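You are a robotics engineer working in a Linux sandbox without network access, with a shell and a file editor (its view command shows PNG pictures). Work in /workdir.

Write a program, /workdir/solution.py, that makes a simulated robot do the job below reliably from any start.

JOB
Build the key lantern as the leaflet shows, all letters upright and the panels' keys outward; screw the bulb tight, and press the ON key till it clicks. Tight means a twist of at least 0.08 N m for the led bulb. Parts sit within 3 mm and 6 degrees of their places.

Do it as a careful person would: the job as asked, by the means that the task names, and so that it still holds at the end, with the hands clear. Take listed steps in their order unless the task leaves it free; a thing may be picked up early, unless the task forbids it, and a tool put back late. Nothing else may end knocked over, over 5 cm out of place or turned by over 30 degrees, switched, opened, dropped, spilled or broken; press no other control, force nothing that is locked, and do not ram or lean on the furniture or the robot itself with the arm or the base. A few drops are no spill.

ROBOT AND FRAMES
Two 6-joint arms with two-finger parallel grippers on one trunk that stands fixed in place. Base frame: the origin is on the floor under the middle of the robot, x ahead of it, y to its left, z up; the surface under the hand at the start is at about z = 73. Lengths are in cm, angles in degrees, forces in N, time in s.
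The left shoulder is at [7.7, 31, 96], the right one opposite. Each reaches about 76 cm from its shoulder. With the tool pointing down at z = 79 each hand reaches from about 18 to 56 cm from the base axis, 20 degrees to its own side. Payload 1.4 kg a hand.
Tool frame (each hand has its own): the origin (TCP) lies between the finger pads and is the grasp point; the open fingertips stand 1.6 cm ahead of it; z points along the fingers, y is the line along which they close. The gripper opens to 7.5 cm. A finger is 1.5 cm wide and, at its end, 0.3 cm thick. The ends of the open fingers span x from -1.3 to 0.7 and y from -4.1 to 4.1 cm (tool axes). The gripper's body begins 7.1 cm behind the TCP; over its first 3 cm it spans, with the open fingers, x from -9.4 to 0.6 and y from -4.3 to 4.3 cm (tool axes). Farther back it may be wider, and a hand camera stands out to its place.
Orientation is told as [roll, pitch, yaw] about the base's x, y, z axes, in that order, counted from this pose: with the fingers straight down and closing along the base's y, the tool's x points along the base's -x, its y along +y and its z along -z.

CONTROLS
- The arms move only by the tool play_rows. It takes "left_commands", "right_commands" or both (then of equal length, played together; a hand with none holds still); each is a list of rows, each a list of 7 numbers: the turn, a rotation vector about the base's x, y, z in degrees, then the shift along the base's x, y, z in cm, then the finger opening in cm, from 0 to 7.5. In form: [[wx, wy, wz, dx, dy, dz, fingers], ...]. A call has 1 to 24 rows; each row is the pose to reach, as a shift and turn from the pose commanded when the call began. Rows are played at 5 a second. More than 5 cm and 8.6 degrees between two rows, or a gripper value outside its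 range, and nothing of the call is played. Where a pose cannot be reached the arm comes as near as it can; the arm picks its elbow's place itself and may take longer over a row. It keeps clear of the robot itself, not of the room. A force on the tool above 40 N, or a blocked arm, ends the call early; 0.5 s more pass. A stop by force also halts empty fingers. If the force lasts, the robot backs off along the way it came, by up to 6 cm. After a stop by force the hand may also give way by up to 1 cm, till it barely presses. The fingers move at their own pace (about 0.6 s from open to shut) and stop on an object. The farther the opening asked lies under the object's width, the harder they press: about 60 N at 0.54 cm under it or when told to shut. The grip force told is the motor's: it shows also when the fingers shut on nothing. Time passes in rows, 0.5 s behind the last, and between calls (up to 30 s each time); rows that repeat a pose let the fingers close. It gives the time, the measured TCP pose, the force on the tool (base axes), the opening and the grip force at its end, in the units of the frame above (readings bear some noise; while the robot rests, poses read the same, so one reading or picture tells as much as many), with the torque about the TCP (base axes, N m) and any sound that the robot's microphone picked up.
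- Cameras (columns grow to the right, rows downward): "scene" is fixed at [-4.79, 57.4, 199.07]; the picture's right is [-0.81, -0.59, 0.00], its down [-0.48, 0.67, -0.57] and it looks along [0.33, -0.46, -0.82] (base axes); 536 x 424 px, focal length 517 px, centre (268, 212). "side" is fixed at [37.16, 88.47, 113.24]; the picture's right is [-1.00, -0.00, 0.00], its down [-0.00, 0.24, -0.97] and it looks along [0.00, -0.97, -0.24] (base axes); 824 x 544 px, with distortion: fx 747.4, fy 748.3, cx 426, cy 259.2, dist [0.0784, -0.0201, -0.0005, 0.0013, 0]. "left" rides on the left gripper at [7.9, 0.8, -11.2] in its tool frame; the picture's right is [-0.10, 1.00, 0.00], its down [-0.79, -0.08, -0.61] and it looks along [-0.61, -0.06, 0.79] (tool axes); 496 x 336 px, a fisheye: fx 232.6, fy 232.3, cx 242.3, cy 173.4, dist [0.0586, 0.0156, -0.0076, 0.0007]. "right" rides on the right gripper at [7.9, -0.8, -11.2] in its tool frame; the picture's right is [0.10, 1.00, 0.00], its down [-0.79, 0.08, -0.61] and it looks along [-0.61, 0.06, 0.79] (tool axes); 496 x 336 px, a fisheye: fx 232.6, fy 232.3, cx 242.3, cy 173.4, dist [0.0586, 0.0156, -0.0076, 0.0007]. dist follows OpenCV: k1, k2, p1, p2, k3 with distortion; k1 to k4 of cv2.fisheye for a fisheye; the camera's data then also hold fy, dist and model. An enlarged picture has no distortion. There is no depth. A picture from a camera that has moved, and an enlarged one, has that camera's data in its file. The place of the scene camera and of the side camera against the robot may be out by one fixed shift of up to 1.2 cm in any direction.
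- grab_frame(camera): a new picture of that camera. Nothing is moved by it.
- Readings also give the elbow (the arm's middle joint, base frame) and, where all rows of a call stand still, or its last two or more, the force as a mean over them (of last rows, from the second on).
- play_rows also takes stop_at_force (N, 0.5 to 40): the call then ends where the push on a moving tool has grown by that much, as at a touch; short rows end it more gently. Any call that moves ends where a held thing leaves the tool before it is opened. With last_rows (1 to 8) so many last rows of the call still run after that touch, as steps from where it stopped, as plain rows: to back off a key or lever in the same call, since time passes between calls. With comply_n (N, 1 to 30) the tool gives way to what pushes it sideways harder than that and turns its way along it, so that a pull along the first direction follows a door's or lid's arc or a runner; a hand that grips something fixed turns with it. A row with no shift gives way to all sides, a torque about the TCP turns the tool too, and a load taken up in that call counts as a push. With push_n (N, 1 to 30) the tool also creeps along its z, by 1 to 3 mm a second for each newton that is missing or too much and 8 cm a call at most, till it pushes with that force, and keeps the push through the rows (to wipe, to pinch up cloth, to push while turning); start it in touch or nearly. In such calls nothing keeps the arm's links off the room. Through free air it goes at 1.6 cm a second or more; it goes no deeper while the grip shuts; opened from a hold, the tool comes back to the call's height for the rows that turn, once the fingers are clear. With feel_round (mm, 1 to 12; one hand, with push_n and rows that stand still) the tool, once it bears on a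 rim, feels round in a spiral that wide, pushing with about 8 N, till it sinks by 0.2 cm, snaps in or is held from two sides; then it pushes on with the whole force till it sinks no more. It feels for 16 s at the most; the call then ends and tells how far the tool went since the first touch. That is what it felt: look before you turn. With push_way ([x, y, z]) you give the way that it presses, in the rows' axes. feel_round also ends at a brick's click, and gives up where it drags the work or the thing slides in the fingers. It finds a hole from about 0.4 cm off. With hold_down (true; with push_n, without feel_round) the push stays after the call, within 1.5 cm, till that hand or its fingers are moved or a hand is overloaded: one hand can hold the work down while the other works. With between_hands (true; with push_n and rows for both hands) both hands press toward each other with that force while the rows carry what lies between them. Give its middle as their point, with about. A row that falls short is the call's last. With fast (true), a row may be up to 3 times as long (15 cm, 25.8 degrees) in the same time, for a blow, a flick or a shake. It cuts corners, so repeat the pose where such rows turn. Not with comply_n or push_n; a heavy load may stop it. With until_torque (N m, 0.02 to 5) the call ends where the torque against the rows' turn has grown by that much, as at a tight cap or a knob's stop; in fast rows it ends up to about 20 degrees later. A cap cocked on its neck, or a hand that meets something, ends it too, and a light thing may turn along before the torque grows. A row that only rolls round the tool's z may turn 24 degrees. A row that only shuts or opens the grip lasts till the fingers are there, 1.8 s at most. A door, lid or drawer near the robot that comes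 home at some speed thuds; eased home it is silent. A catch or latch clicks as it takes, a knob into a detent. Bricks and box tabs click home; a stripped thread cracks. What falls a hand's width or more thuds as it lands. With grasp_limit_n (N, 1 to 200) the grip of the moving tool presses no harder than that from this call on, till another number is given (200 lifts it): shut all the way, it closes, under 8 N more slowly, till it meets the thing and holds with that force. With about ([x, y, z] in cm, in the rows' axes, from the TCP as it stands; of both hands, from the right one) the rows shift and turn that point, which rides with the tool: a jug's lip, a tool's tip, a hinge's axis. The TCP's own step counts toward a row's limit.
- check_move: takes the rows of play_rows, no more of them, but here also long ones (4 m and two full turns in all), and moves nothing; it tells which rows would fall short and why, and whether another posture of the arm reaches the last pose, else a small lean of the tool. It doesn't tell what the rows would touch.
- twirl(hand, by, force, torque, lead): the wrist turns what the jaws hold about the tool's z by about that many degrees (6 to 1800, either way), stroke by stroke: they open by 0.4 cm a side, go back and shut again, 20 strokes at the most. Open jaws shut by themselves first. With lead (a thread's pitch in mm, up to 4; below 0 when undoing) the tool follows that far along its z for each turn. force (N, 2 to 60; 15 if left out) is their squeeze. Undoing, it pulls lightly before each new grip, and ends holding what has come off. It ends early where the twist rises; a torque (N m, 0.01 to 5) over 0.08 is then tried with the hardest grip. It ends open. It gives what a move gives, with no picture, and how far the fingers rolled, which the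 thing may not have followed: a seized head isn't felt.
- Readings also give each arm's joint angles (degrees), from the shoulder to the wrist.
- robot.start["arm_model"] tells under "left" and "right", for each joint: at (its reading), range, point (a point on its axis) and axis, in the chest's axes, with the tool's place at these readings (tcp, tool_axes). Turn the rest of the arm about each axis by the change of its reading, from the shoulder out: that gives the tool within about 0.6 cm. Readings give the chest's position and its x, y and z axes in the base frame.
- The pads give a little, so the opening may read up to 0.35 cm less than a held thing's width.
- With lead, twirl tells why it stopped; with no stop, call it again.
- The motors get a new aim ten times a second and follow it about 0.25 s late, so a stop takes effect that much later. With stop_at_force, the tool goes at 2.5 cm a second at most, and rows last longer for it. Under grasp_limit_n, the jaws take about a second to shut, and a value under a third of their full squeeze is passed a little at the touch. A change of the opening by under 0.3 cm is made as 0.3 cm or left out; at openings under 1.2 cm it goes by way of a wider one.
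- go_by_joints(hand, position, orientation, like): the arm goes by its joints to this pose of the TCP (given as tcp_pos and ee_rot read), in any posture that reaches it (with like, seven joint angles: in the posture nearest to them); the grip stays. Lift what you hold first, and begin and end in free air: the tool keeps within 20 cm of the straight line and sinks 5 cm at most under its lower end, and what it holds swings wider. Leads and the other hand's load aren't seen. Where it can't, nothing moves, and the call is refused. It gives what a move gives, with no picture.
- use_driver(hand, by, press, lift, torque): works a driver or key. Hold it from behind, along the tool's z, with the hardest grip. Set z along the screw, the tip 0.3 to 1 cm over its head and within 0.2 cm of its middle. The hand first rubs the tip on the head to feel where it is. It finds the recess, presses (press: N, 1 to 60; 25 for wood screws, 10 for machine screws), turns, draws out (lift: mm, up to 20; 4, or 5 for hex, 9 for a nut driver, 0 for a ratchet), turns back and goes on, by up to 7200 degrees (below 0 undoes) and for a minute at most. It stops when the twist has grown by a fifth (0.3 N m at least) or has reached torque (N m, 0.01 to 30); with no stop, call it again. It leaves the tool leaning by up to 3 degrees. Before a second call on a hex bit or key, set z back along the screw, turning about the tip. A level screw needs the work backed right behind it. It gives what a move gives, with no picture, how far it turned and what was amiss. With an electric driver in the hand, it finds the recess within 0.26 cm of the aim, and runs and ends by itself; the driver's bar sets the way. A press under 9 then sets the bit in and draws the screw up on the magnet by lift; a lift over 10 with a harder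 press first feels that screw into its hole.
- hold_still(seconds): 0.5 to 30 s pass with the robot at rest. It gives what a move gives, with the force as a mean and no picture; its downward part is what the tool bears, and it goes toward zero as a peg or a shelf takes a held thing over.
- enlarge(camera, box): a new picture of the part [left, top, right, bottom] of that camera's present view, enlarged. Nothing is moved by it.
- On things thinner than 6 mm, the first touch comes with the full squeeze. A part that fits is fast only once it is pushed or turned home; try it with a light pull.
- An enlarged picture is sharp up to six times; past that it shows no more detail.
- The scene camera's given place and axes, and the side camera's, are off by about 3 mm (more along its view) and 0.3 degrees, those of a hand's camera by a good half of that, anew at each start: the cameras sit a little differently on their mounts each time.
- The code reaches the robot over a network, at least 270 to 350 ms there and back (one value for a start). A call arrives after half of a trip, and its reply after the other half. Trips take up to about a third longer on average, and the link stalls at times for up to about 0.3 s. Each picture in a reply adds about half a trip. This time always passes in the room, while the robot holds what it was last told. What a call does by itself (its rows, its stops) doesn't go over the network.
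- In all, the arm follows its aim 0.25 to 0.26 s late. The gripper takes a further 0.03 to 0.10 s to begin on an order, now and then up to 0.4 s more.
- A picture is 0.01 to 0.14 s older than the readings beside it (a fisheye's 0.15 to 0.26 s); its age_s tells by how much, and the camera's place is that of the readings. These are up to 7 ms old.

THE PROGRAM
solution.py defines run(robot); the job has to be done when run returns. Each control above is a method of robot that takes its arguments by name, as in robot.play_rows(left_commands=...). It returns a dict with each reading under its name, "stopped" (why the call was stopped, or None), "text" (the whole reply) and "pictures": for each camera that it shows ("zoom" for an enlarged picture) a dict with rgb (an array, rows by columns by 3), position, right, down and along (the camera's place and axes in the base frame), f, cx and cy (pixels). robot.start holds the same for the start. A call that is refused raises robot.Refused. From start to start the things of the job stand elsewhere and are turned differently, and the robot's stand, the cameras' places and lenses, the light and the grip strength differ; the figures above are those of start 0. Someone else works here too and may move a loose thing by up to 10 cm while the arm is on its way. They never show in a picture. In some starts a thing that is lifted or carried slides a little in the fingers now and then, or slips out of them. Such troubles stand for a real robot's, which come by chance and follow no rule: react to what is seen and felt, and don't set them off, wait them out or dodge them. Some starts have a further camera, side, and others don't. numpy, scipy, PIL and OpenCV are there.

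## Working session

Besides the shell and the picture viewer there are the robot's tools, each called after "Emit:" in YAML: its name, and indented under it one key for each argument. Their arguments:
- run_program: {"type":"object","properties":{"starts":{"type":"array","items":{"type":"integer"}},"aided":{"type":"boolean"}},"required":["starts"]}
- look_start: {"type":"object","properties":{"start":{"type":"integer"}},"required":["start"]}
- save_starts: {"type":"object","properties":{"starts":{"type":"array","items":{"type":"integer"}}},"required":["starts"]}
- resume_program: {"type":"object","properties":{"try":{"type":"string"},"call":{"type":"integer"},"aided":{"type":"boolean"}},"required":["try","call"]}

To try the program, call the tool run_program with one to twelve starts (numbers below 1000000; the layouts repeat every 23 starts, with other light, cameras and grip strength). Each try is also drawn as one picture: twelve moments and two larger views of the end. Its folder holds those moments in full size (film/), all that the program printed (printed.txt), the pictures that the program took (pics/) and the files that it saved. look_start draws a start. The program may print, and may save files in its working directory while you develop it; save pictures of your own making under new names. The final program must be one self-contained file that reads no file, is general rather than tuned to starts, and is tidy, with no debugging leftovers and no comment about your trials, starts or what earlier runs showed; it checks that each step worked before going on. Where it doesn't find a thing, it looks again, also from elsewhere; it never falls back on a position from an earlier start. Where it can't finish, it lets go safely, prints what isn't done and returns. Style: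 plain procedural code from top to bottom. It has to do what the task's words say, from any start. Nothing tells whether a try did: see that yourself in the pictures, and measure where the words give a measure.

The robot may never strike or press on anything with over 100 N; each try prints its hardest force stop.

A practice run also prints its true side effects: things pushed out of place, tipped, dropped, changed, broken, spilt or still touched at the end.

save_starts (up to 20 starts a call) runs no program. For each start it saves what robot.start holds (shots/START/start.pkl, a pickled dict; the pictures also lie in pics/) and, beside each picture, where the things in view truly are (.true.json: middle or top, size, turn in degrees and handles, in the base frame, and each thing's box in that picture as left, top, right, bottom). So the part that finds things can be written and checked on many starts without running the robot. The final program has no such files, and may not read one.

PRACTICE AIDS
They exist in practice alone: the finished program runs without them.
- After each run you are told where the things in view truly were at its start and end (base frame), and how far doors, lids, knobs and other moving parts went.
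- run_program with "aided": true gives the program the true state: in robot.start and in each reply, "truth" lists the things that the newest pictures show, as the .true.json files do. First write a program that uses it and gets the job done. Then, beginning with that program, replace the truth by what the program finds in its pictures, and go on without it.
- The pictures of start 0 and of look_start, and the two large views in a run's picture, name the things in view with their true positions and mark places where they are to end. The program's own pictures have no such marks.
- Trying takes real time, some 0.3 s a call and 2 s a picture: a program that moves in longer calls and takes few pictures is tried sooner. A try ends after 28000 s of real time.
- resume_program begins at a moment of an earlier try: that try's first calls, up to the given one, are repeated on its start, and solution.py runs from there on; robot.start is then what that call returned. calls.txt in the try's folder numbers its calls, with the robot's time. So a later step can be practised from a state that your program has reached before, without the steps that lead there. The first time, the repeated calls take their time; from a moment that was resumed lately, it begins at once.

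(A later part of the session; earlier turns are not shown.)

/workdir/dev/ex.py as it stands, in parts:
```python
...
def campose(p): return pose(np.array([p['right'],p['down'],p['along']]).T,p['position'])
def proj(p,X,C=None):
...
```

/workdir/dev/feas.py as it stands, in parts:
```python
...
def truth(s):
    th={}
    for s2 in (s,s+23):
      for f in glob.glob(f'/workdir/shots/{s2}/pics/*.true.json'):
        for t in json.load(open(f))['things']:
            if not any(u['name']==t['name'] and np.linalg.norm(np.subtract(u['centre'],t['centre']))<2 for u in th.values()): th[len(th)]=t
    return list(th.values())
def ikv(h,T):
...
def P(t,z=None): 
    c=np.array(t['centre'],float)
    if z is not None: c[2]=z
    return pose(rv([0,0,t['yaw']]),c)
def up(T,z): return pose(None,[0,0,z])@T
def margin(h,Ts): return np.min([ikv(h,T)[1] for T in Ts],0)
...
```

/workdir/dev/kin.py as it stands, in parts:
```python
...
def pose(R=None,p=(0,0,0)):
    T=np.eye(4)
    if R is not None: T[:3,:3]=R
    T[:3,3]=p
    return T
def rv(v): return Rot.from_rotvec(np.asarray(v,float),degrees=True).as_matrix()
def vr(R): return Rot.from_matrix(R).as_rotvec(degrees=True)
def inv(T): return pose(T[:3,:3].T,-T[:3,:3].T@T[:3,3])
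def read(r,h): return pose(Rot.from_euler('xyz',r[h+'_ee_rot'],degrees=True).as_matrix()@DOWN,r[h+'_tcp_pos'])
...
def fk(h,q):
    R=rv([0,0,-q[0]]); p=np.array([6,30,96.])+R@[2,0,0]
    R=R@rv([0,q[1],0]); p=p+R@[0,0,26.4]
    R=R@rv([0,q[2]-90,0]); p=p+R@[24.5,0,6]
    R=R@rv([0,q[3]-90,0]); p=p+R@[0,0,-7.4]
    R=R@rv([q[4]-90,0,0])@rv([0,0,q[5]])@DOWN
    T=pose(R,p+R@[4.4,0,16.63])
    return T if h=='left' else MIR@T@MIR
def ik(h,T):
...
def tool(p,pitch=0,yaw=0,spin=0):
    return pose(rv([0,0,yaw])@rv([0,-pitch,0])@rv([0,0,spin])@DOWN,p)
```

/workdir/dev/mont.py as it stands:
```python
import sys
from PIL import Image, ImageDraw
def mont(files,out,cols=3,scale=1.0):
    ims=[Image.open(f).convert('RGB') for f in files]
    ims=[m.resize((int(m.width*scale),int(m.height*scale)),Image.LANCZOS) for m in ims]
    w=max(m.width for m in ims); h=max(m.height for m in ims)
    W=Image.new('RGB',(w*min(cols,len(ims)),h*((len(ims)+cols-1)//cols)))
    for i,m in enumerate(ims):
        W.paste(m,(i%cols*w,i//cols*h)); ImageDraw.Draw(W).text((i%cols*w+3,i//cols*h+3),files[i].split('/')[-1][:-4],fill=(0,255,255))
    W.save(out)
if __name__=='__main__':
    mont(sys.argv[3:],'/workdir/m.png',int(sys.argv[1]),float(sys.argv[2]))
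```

Emit:
run_program:
  starts: [0,1,2]

```text
start 0: the program ran to its end; ended at 78 s after 71 calls; force stops 0; side effects: none; picture: runs/015_start0/film.png
truly, at the start (base frame, cm): lantern plinth middle [46.4, -10.2, 75.7], turned -80.0 degrees; frosted tube middle [57.2, 3.9, 77.9], turned 136.0 degrees; corner post middle [61.0, -36.8, 81.1], turned 82.0 degrees; corner post middle [60.2, -42.3, 81.1], turned -8.0 degrees; corner post middle [59.4, -47.9, 81.1], turned 82.0 degrees; corner post middle [58.6, -53.4, 81.1], turned 172.0 degrees; cream key panel middle [40.1, 20.3, 79.4], turned -92.0 degrees; red key panel middle [45.5, 20.1, 79.4], turned -92.0 degrees; cream key panel middle [56.3, 19.7, 79.4], turned -92.0 degrees; red key panel middle [50.9, 19.9, 79.4], turned -92.0 degrees; top frame middle [44.1, -36.0, 74.5], turned 111.0 degrees; lantern roof middle [43.6, -55.0, 75.5], turned -84.0 degrees; led bulb middle [40.6, 3.5, 75.2], turned -79.0 degrees; red keycap middle [60.5, -33.1, 74.6], turned 11.0 degrees; post board middle [51.2, -43.9, 74.5], turned -98.0 degrees; panel board middle [48.7, 15.0, 74.9], turned -92.0 degrees
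truly, at the end (base frame, cm): lantern plinth middle [46.4, -10.2, 75.7], turned -80.0 degrees; frosted tube middle [57.2, 3.9, 77.9], turned 136.0 degrees; corner post middle [61.0, -36.8, 81.1], turned 82.0 degrees; corner post middle [60.2, -42.3, 81.1], turned -8.0 degrees; corner post middle [59.4, -47.9, 81.1], turned 82.0 degrees; corner post middle [58.6, -53.4, 81.1], turned 172.0 degrees; cream key panel middle [40.1, 20.3, 79.4], turned -92.0 degrees; red key panel middle [45.5, 20.1, 79.4], turned -92.0 degrees; cream key panel middle [56.3, 19.7, 79.4], turned -92.0 degrees; red key panel middle [50.9, 19.9, 79.4], turned -92.0 degrees; top frame middle [44.1, -36.0, 74.5], turned 111.0 degrees; lantern roof middle [43.6, -55.0, 75.5], turned -84.0 degrees; led bulb middle [40.6, 3.5, 75.2], turned -79.0 degrees; red keycap middle [60.5, -33.1, 74.6], turned 11.0 degrees; lantern leaflet middle [77.5, -18.3, 86.3], turned -89.0 degrees; post board middle [51.2, -43.9, 74.5], turned -98.0 degrees
1.6 1.258023977279663 t: 1.6
left_tcp_pos: [27.19, 44.95, 99.73]
left_ee_rot: [0.4, 0.2, 0.5]
left_force: [-0.6, -0.2, 0.3]
left_torque: [0.01, -0.02, -0.01]
left_gripper_width: 7.5
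left_grip_force: 0.0
left_joint angles:  [-0.43  0.7   0.8  -1.99  1.08  1.18]

start 1: the program ran to its end; ended at 89 s after 71 calls; force stops 0; side effects: none; picture: runs/015_start1/film.png
truly, at the start (base frame, cm): lantern plinth middle [47.7, -7.4, 75.7], turned -85.0 degrees; frosted tube middle [54.3, 3.5, 77.1], turned 62.0 degrees; corner post middle [60.9, -29.1, 81.1], turned 96.0 degrees; corner post middle [61.4, -34.6, 81.1], turned 6.0 degrees; corner post middle [62.0, -40.2, 81.1], turned 96.0 degrees; corner post middle [62.6, -45.8, 81.1], turned -174.0 degrees; cream key panel middle [43.1, 26.1, 79.4], turned -88.0 degrees; red key panel middle [48.5, 26.3, 79.4], turned -88.0 degrees; cream key panel middle [59.2, 26.7, 79.4], turned -88.0 degrees; red key panel middle [53.9, 26.5, 79.4], turned -88.0 degrees; top frame middle [51.3, -26.9, 74.5], turned 11.0 degrees; lantern roof middle [41.8, -52.5, 75.4], turned 42.0 degrees; led bulb middle [34.4, 35.2, 74.4], turned -140.0 degrees; red keycap middle [36.8, -31.7, 73.7], turned 35.0 degrees; panel board middle [52.0, 21.4, 74.9], turned -88.0 degrees; post board middle [53.0, -38.3, 74.5], turned -84.0 degrees
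truly, at the end (base frame, cm): lantern plinth middle [47.7, -7.4, 75.7], turned -85.0 degrees; frosted tube middle [54.3, 3.5, 77.1], turned 62.0 degrees; corner post middle [60.9, -29.1, 81.1], turned 96.0 degrees; corner post middle [61.4, -34.6, 81.1], turned 6.0 degrees; corner post middle [62.0, -40.2, 81.1], turned 96.0 degrees; corner post middle [62.6, -45.8, 81.1], turned -174.0 degrees; cream key panel middle [43.1, 26.1, 79.4], turned -88.0 degrees; red key panel middle [48.5, 26.3, 79.4], turned -88.0 degrees; cream key panel middle [59.2, 26.7, 79.4], turned -88.0 degrees; red key panel middle [53.9, 26.5, 79.4], turned -88.0 degrees; top frame middle [51.3, -26.9, 74.5], turned 11.0 degrees; lantern roof middle [41.8, -52.5, 75.4], turned 42.0 degrees; led bulb middle [34.4, 35.2, 74.4], turned -140.0 degrees; red keycap middle [36.8, -31.7, 73.7], turned 35.0 degrees; post board middle [53.0, -38.3, 74.5], turned -84.0 degrees; panel board middle [52.0, 21.4, 74.9], turned -88.0 degrees
1.5 1.2689166069030762 t: 1.5
left_tcp_pos: [34.59, 19.23, 95.67]
left_ee_rot: [0.5, -0.2, -0.7]
left_force: [-0.3, -0.2, 0.2]
left_torque: [0.0, -0.04, 0.0]
left_gripper_width: 7.51
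left_grip_force: 0.0
left_joint angles:  [-0.59  0.74  0.57 -2.16  0.91  0.77]

start 2: the program ran to its end; ended at 118 s after 71 calls; force stops 0; side effects: none; picture: runs/015_start2/film.png
truly, at the start (base frame, cm): lantern plinth middle [45.6, -2.5, 75.7], turned -110.0 degrees; frosted tube middle [55.8, 22.0, 77.9], turned -18.0 degrees; corner post middle [53.5, -20.6, 81.1], turned 90.0 degrees; corner post middle [53.5, -26.2, 81.1], turned 0.0 degrees; corner post middle [53.5, -31.8, 81.1], turned 90.0 degrees; corner post middle [53.5, -37.4, 81.1], turned 180.0 degrees; cream key panel middle [36.2, 34.1, 79.4], turned -95.0 degrees; red key panel middle [41.6, 33.6, 79.4], turned -95.0 degrees; cream key panel middle [52.3, 32.6, 79.4], turned -95.0 degrees; red key panel middle [46.9, 33.1, 79.4], turned -95.0 degrees; top frame middle [40.8, -23.8, 74.5], turned -90.0 degrees; lantern roof middle [31.7, -36.9, 75.4], turned -172.0 degrees; led bulb middle [25.4, 28.4, 74.4], turned 40.0 degrees; red keycap middle [58.2, -41.2, 73.9], turned -9.0 degrees; post board middle [44.8, -29.0, 74.5], turned -90.0 degrees; panel board middle [44.5, 28.3, 74.9], turned -95.0 degrees
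truly, at the end (base frame, cm): lantern plinth middle [45.6, -2.5, 75.7], turned -110.0 degrees; frosted tube middle [55.8, 22.0, 77.9], turned -18.0 degrees; corner post middle [53.5, -20.6, 81.1], turned 90.0 degrees; corner post middle [53.5, -26.2, 81.1], turned 0.0 degrees; corner post middle [53.5, -31.8, 81.1], turned 90.0 degrees; corner post middle [53.5, -37.4, 81.1], turned 180.0 degrees; cream key panel middle [36.2, 34.1, 79.4], turned -95.0 degrees; red key panel middle [41.6, 33.6, 79.4], turned -95.0 degrees; cream key panel middle [52.3, 32.6, 79.4], turned -95.0 degrees; red key panel middle [46.9, 33.1, 79.4], turned -95.0 degrees; top frame middle [40.8, -23.8, 74.5], turned -90.0 degrees; lantern roof middle [31.7, -36.9, 75.4], turned -172.0 degrees; led bulb middle [25.4, 28.4, 74.4], turned 40.0 degrees; red keycap middle [58.2, -41.2, 73.9], turned -9.0 degrees; post board middle [44.8, -29.0, 74.5], turned -90.0 degrees; lantern leaflet middle [74.6, 6.0, 86.3], turned -83.0 degrees
1.4 1.1067183017730713 t: 1.4
left_tcp_pos: [25.76, 58.5, 95.96]
left_ee_rot: [1.1, 0.0, 0.8]
left_force: [0.5, -0.8, -0.5]
left_torque: [0.05, 0.02, -0.02]
left_gripper_width: 7.51
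left_grip_force: 0.0
left_joint angles: [ [-0.55  0.71 -0.71 -2.58  1.25  0.82]
```

```bash
cd /workdir && python - <<'E'
import pickle,numpy as np
np.set_printoptions(precision=2,suppress=True,linewidth=200)
DB=np.array([.4,1.2,.85,.85,.7,.75])
for s in range(3):
    L=pickle.load(open(f'runs/015_start{s}/log.pkl','rb'))
    q,d,u,Q,r=[np.array([l[k] for l in L]) for k in range(5)]
    st=(r-q)*d
    print('mode',s)
    for j in range(6):
        o=''
        for sg in(1,-1):
            m=d[:,j]==sg
            if s==2: e=st[m,j]-u[m,j]; o+=' %.2f+-%.2f'%(e.mean(),e.std())
            else:
                ed=np.linspace(u.min(),u.max()+1e-6,6)
                for a,b in zip(ed,ed[1:]):
                    k=m&(u[:,j]>=a)&(u[:,j]<b); o+=' %3.0f/%2.0f'%(st[k,j].mean()*100,st[k,j].std()*100) if k.any() else '   -   '
                o+='  |'
        print(j,o)
E
```

```text
mode 0
0   10/10  15/12  26/ 7  34/ 6  31/10  |  12/13  21/11  24/ 8  26/ 7  33/12  |
1   13/15  17/ 8  34/22  61/24  91/16  |   6/ 5   6/11  12/ 4  34/22  50/24  |
2    4/14  22/30  40/22  52/40  63/17  |   7/10   6/12  13/31  41/28  43/17  |
3   21/14   7/17  20/17  34/30  63/25  |  16/40  16/17   5/19  35/12  55/15  |
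4    8/ 7  14/ 9  16/13  36/13  46/18  |  11/ 6  20/ 8  38/16  39/13  56/10  |
5    3/10  19/11  37/23  49/17  76/14  |   5/ 6  14/13  32/18  41/11  63/ 9  |
mode 1
0    4/ 6  -4/ 6   4/ 8 -10/ 0  -3/ 8  |   0/ 5   1/ 8   3/ 4   1/ 6   4/ 7  |
1    1/ 2   4/ 3  12/ 7  30/25  57/23  |  -1/ 2   2/ 3   2/ 6   6/ 9  38/18  |
2   21/18  31/22  50/21  48/32  80/10  |   2/ 3   7/14   5/ 8  12/15  17/17  |
3    8/12  21/15  26/14  57/14  42/20  |  19/33  15/ 9  43/25  37/11  47/11  |
4    3/ 4   5/ 6  10/ 5  23/12  18/10  |   2/ 2  12/ 9  25/ 8  34/ 9  33/10  |
5    8/ 9  19/13  18/15  26/ 5  39/ 8  |   7/ 3  11/ 9  23/ 8  37/15  37/10  |
mode 2
0  0.03+-0.12 0.09+-0.12
1  -0.08+-0.13 -0.43+-0.19
2  0.14+-0.31 -0.07+-0.33
3  0.10+-0.20 0.08+-0.31
4  -0.13+-0.11 0.05+-0.11
5  -0.05+-0.12 -0.01+-0.12
```

```bash
cd /workdir/dev && cat > feas3.py <<'E'
from feas import *
tl=np.arange(0,81,5); spec=[(sp,a*sg,x) for sp in (0,180) for a in tl for sg in(1,-1) for x in (-2,0,2)]
G=np.array([pose(None,[x,0,9.9])@tool([0,0,0],a,sp) for sp,a,x in spec]); A=np.abs(np.array(spec)[:,1])
for r in range(36,64,4):
    line='r%2d '%r
    for phi in (0,15,30,45):
        L=pose(rv([0,0,phi]),[6+r,30,76.2]); o=[]
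        for k in range(4):
            Tg=L@pose(rv([0,0,90*k]))@pose(None,[0,-5,0]); m=margin('left',[Tg@G,up(Tg,12.2)@G])
            o.append('%2d/%2.0f'%(A[m>6].min() if (m>6).any() else 99,m.max()))
        line+=' '.join(o)+' | '
    print(line)
for s in range(23):
    th=truth(s); g=lambda n:[t for t in th if n in t['name']][0]
    f=lambda n:'%s %s %4d t%2d'%(n[:5],np.round(g(n)['centre'][:2]).astype(int),g(n)['yaw'],g(n).get('tilt',0))
    print('%2d'%s,*[f(n) for n in('plinth','panel board','post board','bulb','tube','keycap','frame','roof')])
E
python feas3.py
```

```text
r36  5/50 99/ 3  5/50  0/12 |  5/49 10/17  0/46  0/23 |  5/51  0/35  0/45  0/41 |  5/46  5/46  0/42  0/42 | 
r40  5/54 99/-6  5/54  0/10 | 10/54 25/14  5/51  0/24 | 10/56 10/35  5/49  0/43 | 15/46 15/46  0/47  0/47 | 
r44 10/55 99/-17 10/55 99/ 6 | 15/56 50/ 8 10/56  0/24 | 15/55 20/27 10/54  5/43 | 20/42 20/42 10/52 10/52 | 
r48 15/58 99/-22 15/58 99/-1 | 20/59 99/-8 15/55 15/23 | 25/51 30/22 15/56 15/40 | 35/37 35/37 15/52 15/52 | 
r52 25/59 99/-36 25/59 99/-18 | 30/58 99/-13 25/57 30/20 | 35/48 55/17 20/57 15/34 | 45/32 45/32 20/47 20/47 | 
r56 35/55 99/-51 35/55 99/-16 | 40/52 99/-26 30/57 50/13 | 45/45 80/10 30/57 20/29 | 60/29 60/29 35/44 35/44 | 
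r60 40/50 99/-66 40/50 99/-29 | 45/46 99/-39 40/50 99/ 1 | 55/41 99/-4 40/54 40/23 | 70/22 70/22 45/39 45/39 | 
 0 plint [ 46 -10]  -80 t 0 panel [49 15]  -92 t 0 post  [ 51 -44]  -98 t 0 bulb [41  4]  -79 t68 tube [57  4]  136 t 0 keyca [ 60 -33]   11 t 0 frame [ 44 -36]  111 t 0 roof [ 44 -55]  -84 t 0
 1 plint [48 -7]  -85 t 0 panel [52 21]  -88 t 0 post  [ 53 -38]  -84 t 0 bulb [34 35] -140 t73 tube [54  4]   62 t60 keyca [ 37 -32]   35 t 0 frame [ 51 -27]   11 t 0 roof [ 42 -52]   42 t14
 2 plint [46 -2] -110 t 0 panel [44 28]  -95 t 0 post  [ 45 -29]  -90 t 0 bulb [25 28]   40 t73 tube [56 22]  -18 t 0 keyca [ 58 -41]   -9 t93 frame [ 41 -24]  -90 t 0 roof [ 32 -37] -172 t12
 3 plint [48 -8]   17 t 0 panel [46 17]  -91 t 0 post  [ 46 -43]  -96 t 0 bulb [56 37]  -99 t73 tube [46 11]  -24 t 0 keyca [ 58 -32]  -23 t 0 frame [ 42 -32]   45 t 0 roof [ 35 -53]    9 t 0
 4 plint [50  2] -128 t 0 panel [45 28]  -90 t 0 post  [ 45 -29]  -90 t 0 bulb [31 42]  127 t73 tube [55 24] -146 t 0 keyca [ 57 -42]  -65 t31 frame [ 34 -19]  -20 t 5 roof [ 31 -39]   52 t 9
 5 plint [ 53 -11] -149 t 0 panel [48 18]  -96 t 0 post  [ 49 -42]  -94 t 0 bulb [36  5]  -68 t74 tube [64  7]   39 t57 keyca [ 50 -52]    7 t 0 frame [ 48 -35] -100 t 0 roof [ 38 -52]  -32 t 0
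 6 plint [ 49 -10]  -41 t 0 panel [52 22]  -89 t 0 post  [ 52 -41] -101 t 0 bulb [49  7]  -35 t74 tube [59  5]    0 t90 keyca [ 50 -50]  168 t 0 frame [ 49 -36] -101 t 0 roof [ 44 -48] -101 t 0
 7 plint [49 -6]  -76 t 0 panel [47 30] -100 t 0 post  [ 45 -31]  -95 t 0 bulb [60 17]  -86 t73 tube [48 18]  -85 t 0 keyca [ 58 -22]  -54 t32 frame [ 41 -29]   88 t 0 roof [ 37 -42]  -35 t 0
 8 plint [48 -6]  145 t 0 panel [51 22]  -84 t 0 post  [ 51 -38] -102 t 0 bulb [42 17] -147 t74 tube [62 13]  115 t 0 keyca [ 47 -45] -135 t 0 frame [ 46 -28]   21 t 0 roof [ 39 -41]  174 t 0
 9 plint [ 41 -20]  -66 t 0 panel [40  9]  -94 t 0 post  [ 39 -46]  -90 t 0 bulb [44  1]  -47 t74 tube [51  0]   77 t 0 keyca [ 44 -49]    3 t 0 frame [ 36 -39] -177 t 0 roof [ 27 -58] -146 t 0
10 plint [46 -9]  -33 t 0 panel [50 20]  -97 t 0 post  [ 52 -39]  -93 t 0 bulb [39 14] -140 t74 tube [53 15]  -97 t 0 keyca [ 56 -44]   -7 t 0 frame [ 40 -32] -176 t 0 roof [ 46 -52]  129 t10
11 plint [45 -9] -117 t 0 panel [52 19]  -97 t 0 post  [ 51 -39]  -88 t 0 bulb [42 17]   76 t88 tube [54 13]  -44 t 0 keyca [ 51 -50]  -77 t 0 frame [ 40 -30] -124 t 0 roof [ 36 -51]  -10 t 8
12 plint [50 -7]   96 t 0 panel [45 23]  -95 t 0 post  [ 45 -34]  -90 t 0 bulb [44 10]  -47 t91 tube [44 18]  -32 t 0 keyca [ 58 -48]  -15 t 0 frame [ 35 -23]   92 t 5 roof [ 43 -46]   13 t 0Traceback (most recent call last):
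  File "/workdir/dev/feas3.py", line 16, in <module>
    print('%2d'%s,*[f(n) for n in('plinth','panel board','post board','bulb','tube','keycap','frame','roof')])
                    ~^^^
  File "/workdir/dev/feas3.py", line 15, in <lambda>
    f=lambda n:'%s %s %4d t%2d'%(n[:5],np.round(g(n)['centre'][:2]).astype(int),g(n)['yaw'],g(n).get('tilt',0))
                                                ~^^^
  File "/workdir/dev/feas3.py", line 14, in <lambda>
    th=truth(s); g=lambda n:[t for t in th if n in t['name']][0]
                            ~~~~~~~~~~~~~~~~~~~~~~~~~~~~~~~~~^^^
IndexError: list index out of range
```

```bash
cd /workdir/dev
cat > a5.py <<'E'
from feas import *
from ex import *
log=pickle.load(open('/workdir/runs/011_start23/log.pkl','rb'))
M=np.array([inv(read(l[2],'right'))@campose(l[3]) for l in log])
print('mount sd',M[:,:3,3].std(0)*10,'mm',np.array([vr(m[:3,:3]@M[0,:3,:3].T) for m in M]).std(0))
A=np.array([ik('right',read(l[2],'right')) for l in log]); B=np.array([np.delete(l[2]['right_joint angles'],2) for l in log])
Mb=np.array([inv(fk('right',b))@campose(l[3]) for l,b in zip(log,B)])
print('mount sd',Mb[:,:3,3].std(0)*10,'mm',np.array([vr(m[:3,:3]@Mb[0,:3,:3].T) for m in Mb]).std(0))
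print('ik-joint',(A-B).mean(0),(A-B).std(0)); print('still',A[-21:,:5].std(0)*10,B[-21:,:5].std(0)*10)
st=pickle.load(open('/workdir/shots/23/start.pkl','rb')); p=st['pictures']['right']; N=inv(read(st,'right'))@campose(p)
d=(inv(N)@M[0])[:3,:3]; print(d,proj(p,d[:,2],np.eye(4)),log[0][3]['f'],p['f'],N)
for s in range(0,40):
    st=pickle.load(open(f'/workdir/shots/{s}/start.pkl','rb'))
    if s<12 or s>36: print(s,[(read(st,h)[:3,3].round(),(inv(read(st,h))@campose(st['pictures'][h]))[:3,3].round(1),st['pictures'][h]['rgb'].shape[:2],round(st['pictures'][h]['f'])) for h in('left','right')])
Z={}
for s in range(23):
    th=truth(s); g=lambda n:[t for t in th if n in t['name']]
    for t in th: Z.setdefault(t['name'],set()).add((t['centre'][2],t.get('tilt',0)))
    o=''
    for b,n in(('panel board','key panel'),('post board','corner post')):
        if g(b): 
            X=np.array([(inv(P(g(b)[0]))@P(t))[:2,3] for t in g(n)]); o+=' %s n%d'%(X.mean(0).round(1),len(X))
    print(s,o,g('panel board')[0]['size'] if g('panel board') else '',g('post board')[0]['size'] if g('post board') else '')
for k,v in Z.items(): print(k,sorted(v))
E
python a5.py
```

```text
mount sd [0.19 0.23 0.18] mm [0.04 0.04 0.05]
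mount sd [0.2  0.21 0.21] mm [0.04 0.07 0.06]
ik-joint [ 0.01  0.    0.01 -0.01 -0.    0.  ] [0.03 0.04 0.07 0.06 0.04 0.05]
still [0.59 0.26 0.48 0.52 1.06] [0.56 0.35 0.49 0.43 0.85]
[[ 1. -0.  0.]
 [ 0.  1.  0.]
 [-0. -0.  1.]] [[242.44 173.69]] 838.8 232.6 [[  0.1   -0.79  -0.61   7.93]
 [  1.     0.08   0.06  -0.85]
 [ -0.    -0.61   0.79 -11.2 ]
 [  0.     0.     0.     1.  ]]
0 [(array([ 27.,  45., 100.]), array([  7.8,   0.8, -11.2]), (336, 496), 233), (array([ 31., -54.,  96.]), array([  7.8,  -0.7, -11.2]), (336, 496), 233)]
1 [(array([35., 19., 96.]), array([  7.8,   0.8, -11.2]), (336, 496), 233), (array([ 28., -44., 100.]), array([  7.9,  -0.6, -11.2]), (336, 496), 233)]
2 [(array([26., 58., 96.]), array([  7.9,   0.8, -11.2]), (336, 496), 233), (array([ 30., -40.,  95.]), array([  8. ,  -0.8, -11.2]), (336, 496), 233)]
3 [(array([ 30.,  14., 100.]), array([  7.9,   0.7, -11.2]), (336, 496), 233), (array([ 27., -45.,  96.]), array([  7.8,  -0.8, -11.2]), (336, 496), 233)]
4 [(array([30., 26., 99.]), array([  7.8,   0.8, -11.2]), (336, 496), 233), (array([26., -5., 96.]), array([  7.9,  -0.7, -11.2]), (336, 496), 233)]
5 [(array([26., 46., 96.]), array([  7.9,   0.8, -11.2]), (336, 496), 233), (array([ 26., -47., 102.]), array([  7.9,  -0.8, -11.2]), (336, 496), 233)]
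6 [(array([32., 10., 96.]), array([  7.9,   0.8, -11.3]), (336, 496), 233), (array([ 26., -46.,  95.]), array([  7.9,  -0.8, -11.2]), (336, 496), 233)]
7 [(array([ 32.,  24., 102.]), array([  7.9,   0.8, -11.2]), (336, 496), 233), (array([ 28., -43.,  95.]), array([  7.8,  -0.8, -11.2]), (336, 496), 233)]
8 [(array([ 25.,  48., 102.]), array([  7.9,   0.7, -11.2]), (336, 496), 233), (array([ 27., -45.,  96.]), array([  7.8,  -0.9, -11.2]), (336, 496), 233)]
9 [(array([ 29.,  41., 100.]), array([  7.9,   0.8, -11.2]), (336, 496), 233), (array([ 32., -23.,  96.]), array([  8. ,  -0.8, -11.2]), (336, 496), 233)]
10 [(array([34., 19., 96.]), array([  7.8,   0.8, -11.2]), (336, 496), 233), (array([ 27., -46., 100.]), array([  7.9,  -0.7, -11.2]), (336, 496), 233)]
11 [(array([32., 53., 96.]), array([  7.9,   0.8, -11.2]), (336, 496), 233), (array([ 27., -45., 100.]), array([  8. ,  -0.8, -11.2]), (336, 496), 233)]
37 [(array([33., 22., 96.]), array([  7.9,   0.8, -11.2]), (336, 496), 233), (array([ 28., -43.,  95.]), array([  7.9,  -0.9, -11.2]), (336, 496), 233)]
38 [(array([35., 17., 96.]), array([  7.9,   0.7, -11.2]), (336, 496), 233), (array([ 26., -47., 102.]), array([  7.8,  -0.8, -11.2]), (336, 496), 233)]
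39 [(array([34., 20., 96.]), array([  7.9,   0.7, -11.2]), (336, 496), 233), (array([ 29., -43.,  99.]), array([  7.9,  -0.9, -11.2]), (336, 496), 233)]
0  [-5.  -0.7] n4 [-0.   8.7] n4 [25.0, 24.0, 3.9] [25.0, 24.0, 3.0]
1  [-5.  -0.6] n4 [0.  8.8] n4 [25.0, 24.0, 3.9] [25.0, 24.0, 3.0]
2  [-5.  -0.7] n4 [0.  8.7] n4 [25.0, 24.0, 3.9] [25.0, 24.0, 3.0]
3  [-5.  -0.7] n4 [0.  8.8] n4 [25.0, 24.0, 3.9] [25.0, 24.0, 3.0]
4  [-5.  -0.7] n4 [0.  8.7] n4 [25.0, 24.0, 3.9] [25.0, 24.0, 3.0]
5  [-5.1 -0.7] n4 [0.1 8.8] n4 [25.0, 24.0, 3.9] [25.0, 24.0, 3.0]
6  [-5.  -0.6] n4 [0.  8.7] n4 [25.0, 24.0, 3.9] [25.0, 24.0, 3.0]
7  [-5.  -0.7] n4 [-0.   8.7] n4 [25.0, 24.0, 3.9] [25.0, 24.0, 3.0]
8  [-5.  -0.7] n4 [0.  8.7] n4 [25.0, 24.0, 3.9] [25.0, 24.0, 3.0]
9  [-5.  -0.7] n4 [0.  8.7] n4 [25.0, 24.0, 3.9] [25.0, 24.0, 3.0]
10  [-5.  -0.6] n4 [-0.   8.7] n4 [25.0, 24.0, 3.9] [25.0, 24.0, 3.0]
11  [-5.  -0.7] n4 [0.  8.7] n4 [25.0, 24.0, 3.9] [25.0, 24.0, 3.0]
12  [-5.  -0.7] n4 [0.  8.7] n4 [25.0, 24.0, 3.9] [25.0, 24.0, 3.0]
13  [-0.   8.7] n4  [25.0, 24.0, 3.0]
14  [-5.  -0.6] n4 [0.  8.7] n4 [25.0, 24.0, 3.9] [25.0, 24.0, 3.0]
15  [-5.  -0.7] n4 [-0.   8.7] n4 [25.0, 24.0, 3.9] [25.0, 24.0, 3.0]
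16  [-5.  -0.7] n4 [0.  8.7] n4 [25.0, 24.0, 3.9] [25.0, 24.0, 3.0]
17  [-5.1 -0.6] n4 [0.  8.7] n4 [25.0, 24.0, 3.9] [25.0, 24.0, 3.0]
18  [-5.  -0.6] n4 [-0.1  8.7] n4 [25.0, 24.0, 3.9] [25.0, 24.0, 3.0]
19  [-5.  -0.7] n4 [0.1 8.7] n4 [25.0, 24.0, 3.9] [25.0, 24.0, 3.0]
20  [-5.  -0.7] n4 [-0.1  8.7] n4 [25.0, 24.0, 3.9] [25.0, 24.0, 3.0]
21  [-5.  -0.7] n4 [-0.1  8.7] n4 [25.0, 24.0, 3.9] [25.0, 24.0, 3.0]
22  [-5.  -0.7] n4 [-0.1  8.7] n4 [25.0, 24.0, 3.9] [25.0, 24.0, 3.0]
lantern plinth [(75.7, 0)]
frosted tube [(75.4, 90), (77.1, 60), (77.2, 57), (77.5, 13), (77.9, 0)]
corner post [(81.1, 0)]
cream key panel [(79.4, 2)]
red key panel [(79.4, 2)]
top frame [(74.3, 5), (74.4, 5), (74.4, 6), (74.5, 0)]
lantern roof [(75.1, 6), (75.2, 8), (75.3, 9), (75.3, 12), (75.4, 10), (75.4, 11), (75.4, 12), (75.4, 14), (75.5, 0), (75.5, 11), (75.5, 16)]
led bulb [(74.4, 73), (74.4, 74), (74.7, 91), (75.0, 57), (75.2, 68), (75.3, 74), (75.6, 88)]
red keycap [(73.7, 0), (73.9, 93), (74.0, 31), (74.2, 32), (74.6, 0)]
post board [(74.5, 0)]
panel board [(74.9, 0)]
```

```bash
cd /workdir/dev
cat > a6.py <<'E'
from feas import *
from ex import *
o=''
for s in range(0,40):
    st=pickle.load(open(f'/workdir/shots/{s}/start.pkl','rb')); p=st['pictures']['scene']; d=np.array(p['position'])-[46,-8,74]
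    o+='%d:az%d el%d d%d f%d %s| '%(s,np.degrees(np.arctan2(d[1],d[0])),np.degrees(np.arcsin(d[2]/np.linalg.norm(d))),np.linalg.norm(d),p['f'],p.get('model','')+('D' if 'dist' in p else ''))
print(o)
def jac(h,q):
    T=fk(h,q); return np.array([np.r_[(fk(h,q+e*.01)[:3,3]-T[:3,3])/100/np.radians(.01),vr(fk(h,q+e*.01)[:3,:3]@T[:3,:3].T)/.01] for e in np.eye(6)])
for s in range(3):
    L=pickle.load(open(f'/workdir/runs/015_start{s}/log.pkl','rb'))
    lag=np.array([l[3][-1]-l[4] for l in L]); tau=np.array([jac('right',l[4])@np.r_[l[5],l[6]] for l in L])
    for j in range(6):
        a,b=np.polyfit(np.radians(lag[:,j]),-tau[:,j],1); print('%.0f,%.2f(%.2f)'%(a,b,np.std(-tau[:,j]-a*np.radians(lag[:,j])-b)),end='  ')
    print()
E
python a6.py; cd ..; python dev/mont.py 6 0.6 $(for s in 1 2 3 4 5 6 7 8 9 10 11 12 13 14 15 16 17 18 24 25 26 27 28 29; do ls shots/$s/pics/*scene.png; done)
```

```text
0:az127 el56 d149 f517 | 1:az52 el47 d105 f489 | 2:az-58 el50 d99 f399 | 3:az-112 el56 d114 f374 | 4:az42 el56 d107 f497 | 5:az-103 el53 d146 f511 | 6:az129 el58 d140 f545 | 7:az-66 el50 d99 f440 | 8:az121 el54 d116 f351 | 9:az-78 el44 d111 f461 | 10:az124 el56 d143 f565 | 11:az114 el54 d155 f501 | 12:az-105 el52 d106 f422 | 13:az-125 el56 d153 f556 | 14:az-111 el55 d102 f418 | 15:az70 el52 d100 f466 | 16:az99 el47 d151 f553 | 17:az75 el42 d105 f474 | 18:az-73 el49 d171 f582 | 19:az107 el52 d114 f520 | 20:az121 el54 d117 f484 | 21:az100 el51 d123 f485 | 22:az-77 el52 d108 f400 | 23:az85 el42 d109 f560 | 24:az-79 el51 d147 f540 | 25:az-62 el40 d94 f424 | 26:az-112 el51 d147 f508 | 27:az-67 el47 d98 f404 | 28:az-102 el42 d184 f582 | 29:az-61 el46 d139 f572 | 30:az-111 el58 d107 f363 | 31:az122 el54 d118 f521 | 32:az-83 el47 d115 f438 | 33:az105 el50 d114 f509 | 34:az-66 el36 d108 f496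 | 35:az-61 el44 d100 f403 | 36:az-111 el55 d117 f374 | 37:az-101 el49 d135 f582 | 38:az-131 el55 d191 f582 | 39:az-71 el43 d140 f579 | 
30,-0.02(0.23)  6,-0.15(0.31)  30,0.06(0.37)  5,-0.01(0.39)  2,0.02(0.10)  3,0.00(0.04)  
-14,0.01(0.24)  6,0.11(0.24)  15,0.18(0.30)  3,0.10(0.18)  -5,-0.01(0.09)  1,0.01(0.03)  
18,-0.02(0.21)  2,-0.25(0.34)  34,0.19(0.38)  1,0.09(0.40)  0,0.03(0.10)  2,-0.00(0.03)  
```

View /workdir/m.png

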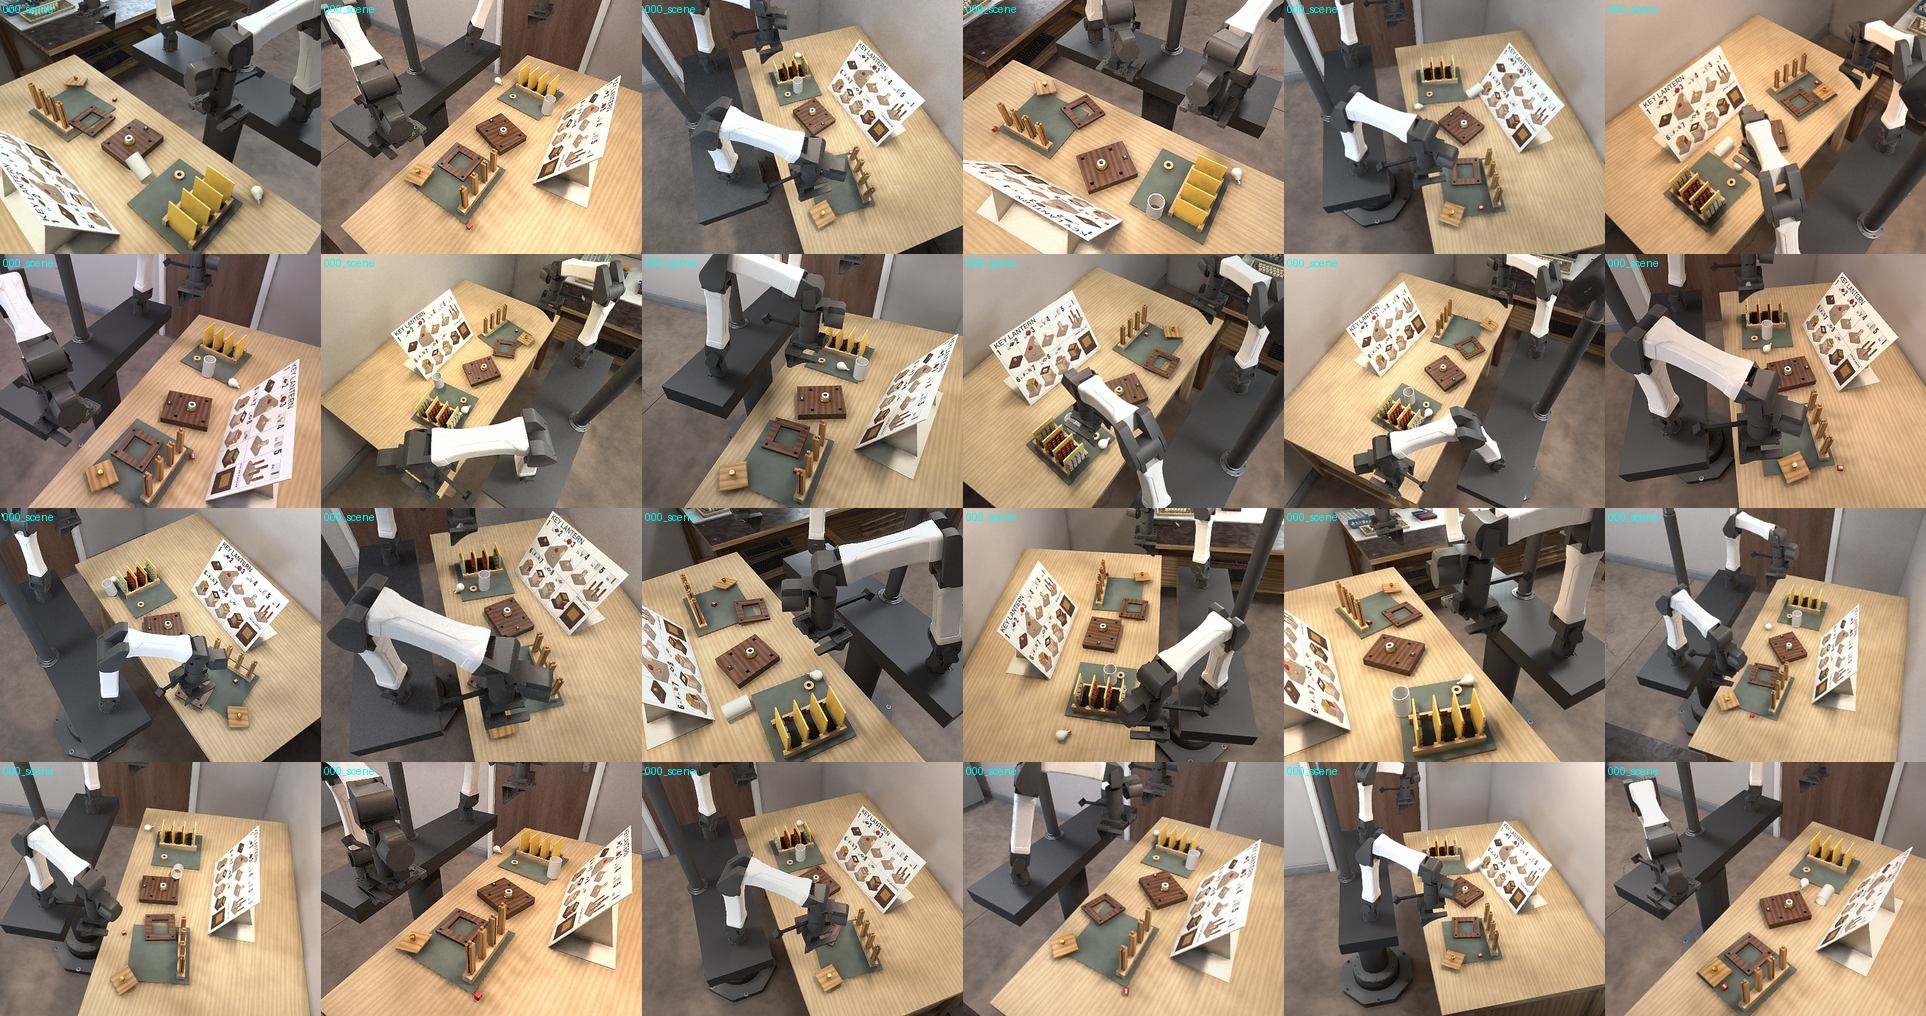

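```bash
cd /workdir/dev && python - <<'E'
from feas import *
for s in range(23):
    th=truth(s); g=lambda n:[t for t in th if n in t['name']]
    L=g('leaflet')
    print(s,[(t['centre'],t['size'],t['yaw']) for t in L][:1],'far',max(t['centre'][0] for t in th if 'leaflet' not in t['name']),[ (n[:4],g(n)[0]['centre'][:2],g(n)[0]['yaw'],g(n)[0].get('tilt',0)) for n in ('plinth','panel board','post board','bulb','tube','keycap') if g(n) and s>12])
print(set(t['name'] for s in range(23) for t in truth(s)))
for z in (98,101,104,107,110):
    print(z,[(a,[r for r in range(14,60,2) if ikv('left',tool([6+r,30,z],a))[1]>6][::1]) for a in (0,)], [(a,(lambda v:(v[0],v[-1]) if v else None)([r for r in range(10,70,2) if ikv('left',tool([6+r,30,z],a))[1]>6])) for a in (-10,10,20)])
E
```

```text
0 [] far 61.0 []
1 [] far 62.6 []
2 [] far 58.2 []
3 [] far 57.5 []
4 [] far 57.2 []
5 [] far 64.3 []
6 [] far 62.4 []
7 [] far 60.1 []
8 [] far 62.4 []
9 [] far 51.2 []
10 [] far 60.9 []
11 [] far 60.1 []
12 [] far 58.1 []
13 [] far 62.0 [('plin', [45.8, -7.0], -112.0, 0), ('post', [51.0, -41.2], -71.0, 0), ('bulb', [41.5, 31.9], 37.0, 74), ('tube', [35.5, 25.9], -92.0, 13), ('keyc', [56.2, -45.1], -2.0, 0)]
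14 [] far 59.3 [('plin', [48.7, -2.9], 13.0, 0), ('pane', [44.4, 23.9], -91.0, 0), ('post', [44.8, -29.0], -90.0, 0), ('bulb', [31.6, 18.0], -161.0, 57), ('tube', [43.3, 17.3], 105.0, 0), ('keyc', [59.3, -20.5], 96.0, 93)]
15 [] far 60.8 [('plin', [50.0, -10.5], 100.0, 0), ('pane', [45.1, 16.4], -99.0, 0), ('post', [48.2, -43.1], -94.0, 0), ('bulb', [34.5, 7.5], -95.0, 74), ('tube', [60.8, 4.6], 88.0, 90), ('keyc', [49.3, -44.6], 118.0, 0)]
16 [] far 56.4 [('plin', [49.1, -5.2], 175.0, 0), ('pane', [45.2, 23.7], -93.0, 0), ('post', [44.8, -34.0], -90.0, 0), ('bulb', [56.4, 43.0], -56.0, 73), ('tube', [42.6, 18.6], 59.0, 0), ('keyc', [52.8, -48.6], -77.0, 93)]
17 [] far 56.6 [('plin', [47.5, -3.8], -137.0, 0), ('pane', [44.4, 26.1], -106.0, 0), ('post', [46.4, -33.3], -79.0, 0), ('bulb', [32.6, 19.0], -57.0, 74), ('tube', [53.6, 18.8], 98.0, 0), ('keyc', [50.2, -25.7], -62.0, 0)]
18 [] far 54.7 [('plin', [47.0, 4.5], -138.0, 0), ('pane', [47.3, 35.4], -89.0, 0), ('post', [43.3, -24.4], -93.0, 0), ('bulb', [32.2, 17.1], 13.0, 73), ('tube', [46.5, 23.8], -128.0, 0), ('keyc', [43.8, -38.6], 96.0, 93)]
19 [] far 65.4 [('plin', [50.1, -12.6], -2.0, 0), ('pane', [44.8, 13.0], -90.0, 0), ('post', [46.2, -44.1], -84.0, 0), ('bulb', [65.4, 19.3], -140.0, 73), ('tube', [55.1, 6.1], -34.0, 0), ('keyc', [57.7, -55.4], 161.0, 0)]
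20 [] far 59.5 [('plin', [50.7, 2.6], -126.0, 0), ('pane', [50.1, 32.0], -90.0, 0), ('post', [50.2, -28.4], -86.0, 0), ('bulb', [45.2, 21.7], 147.0, 74), ('tube', [55.8, 22.5], 158.0, 0), ('keyc', [49.9, -31.0], -178.0, 0)]
21 [] far 49.8 [('plin', [43.9, 4.9], -87.0, 0), ('pane', [40.5, 29.7], -97.0, 0), ('post', [40.7, -27.1], -90.0, 0), ('bulb', [49.8, 23.9], -141.0, 74), ('tube', [33.9, 22.7], 34.0, 0), ('keyc', [47.8, -42.7], 146.0, 0)]
22 [] far 60.8 [('plin', [50.0, -8.9], 134.0, 0), ('pane', [52.0, 22.0], -100.0, 0), ('post', [51.7, -38.7], -93.0, 0), ('bulb', [47.6, 15.8], -165.0, 74), ('tube', [59.3, 8.7], 65.0, 0), ('keyc', [54.4, -43.0], -106.0, 0)]
{'frosted tube', 'post board', 'red key panel', 'cream key panel', 'panel board', 'lantern plinth', 'corner post', 'red keycap', 'top frame', 'lantern roof', 'led bulb'}
98 [(0, [14, 16, 18, 20, 22, 24, 26, 28, 30, 32, 34])] [(-10, None), (10, (10, 42)), (20, (10, 48))]
101 [(0, [])] [(-10, None), (10, (14, 38)), (20, (10, 46))]
104 [(0, [])] [(-10, None), (10, (20, 32)), (20, (14, 44))]
107 [(0, [])] [(-10, None), (10, None), (20, (20, 38))]
110 [(0, [])] [(-10, None), (10, None), (20, None)]
```

```bash
cd /workdir && python dev/mont.py 3 1.15 runs/007_start0/{l_pan0,l_pan1,s_pan,r_plinth1,r_frame0,r_roof0}.png
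```

```text
(no output)
```

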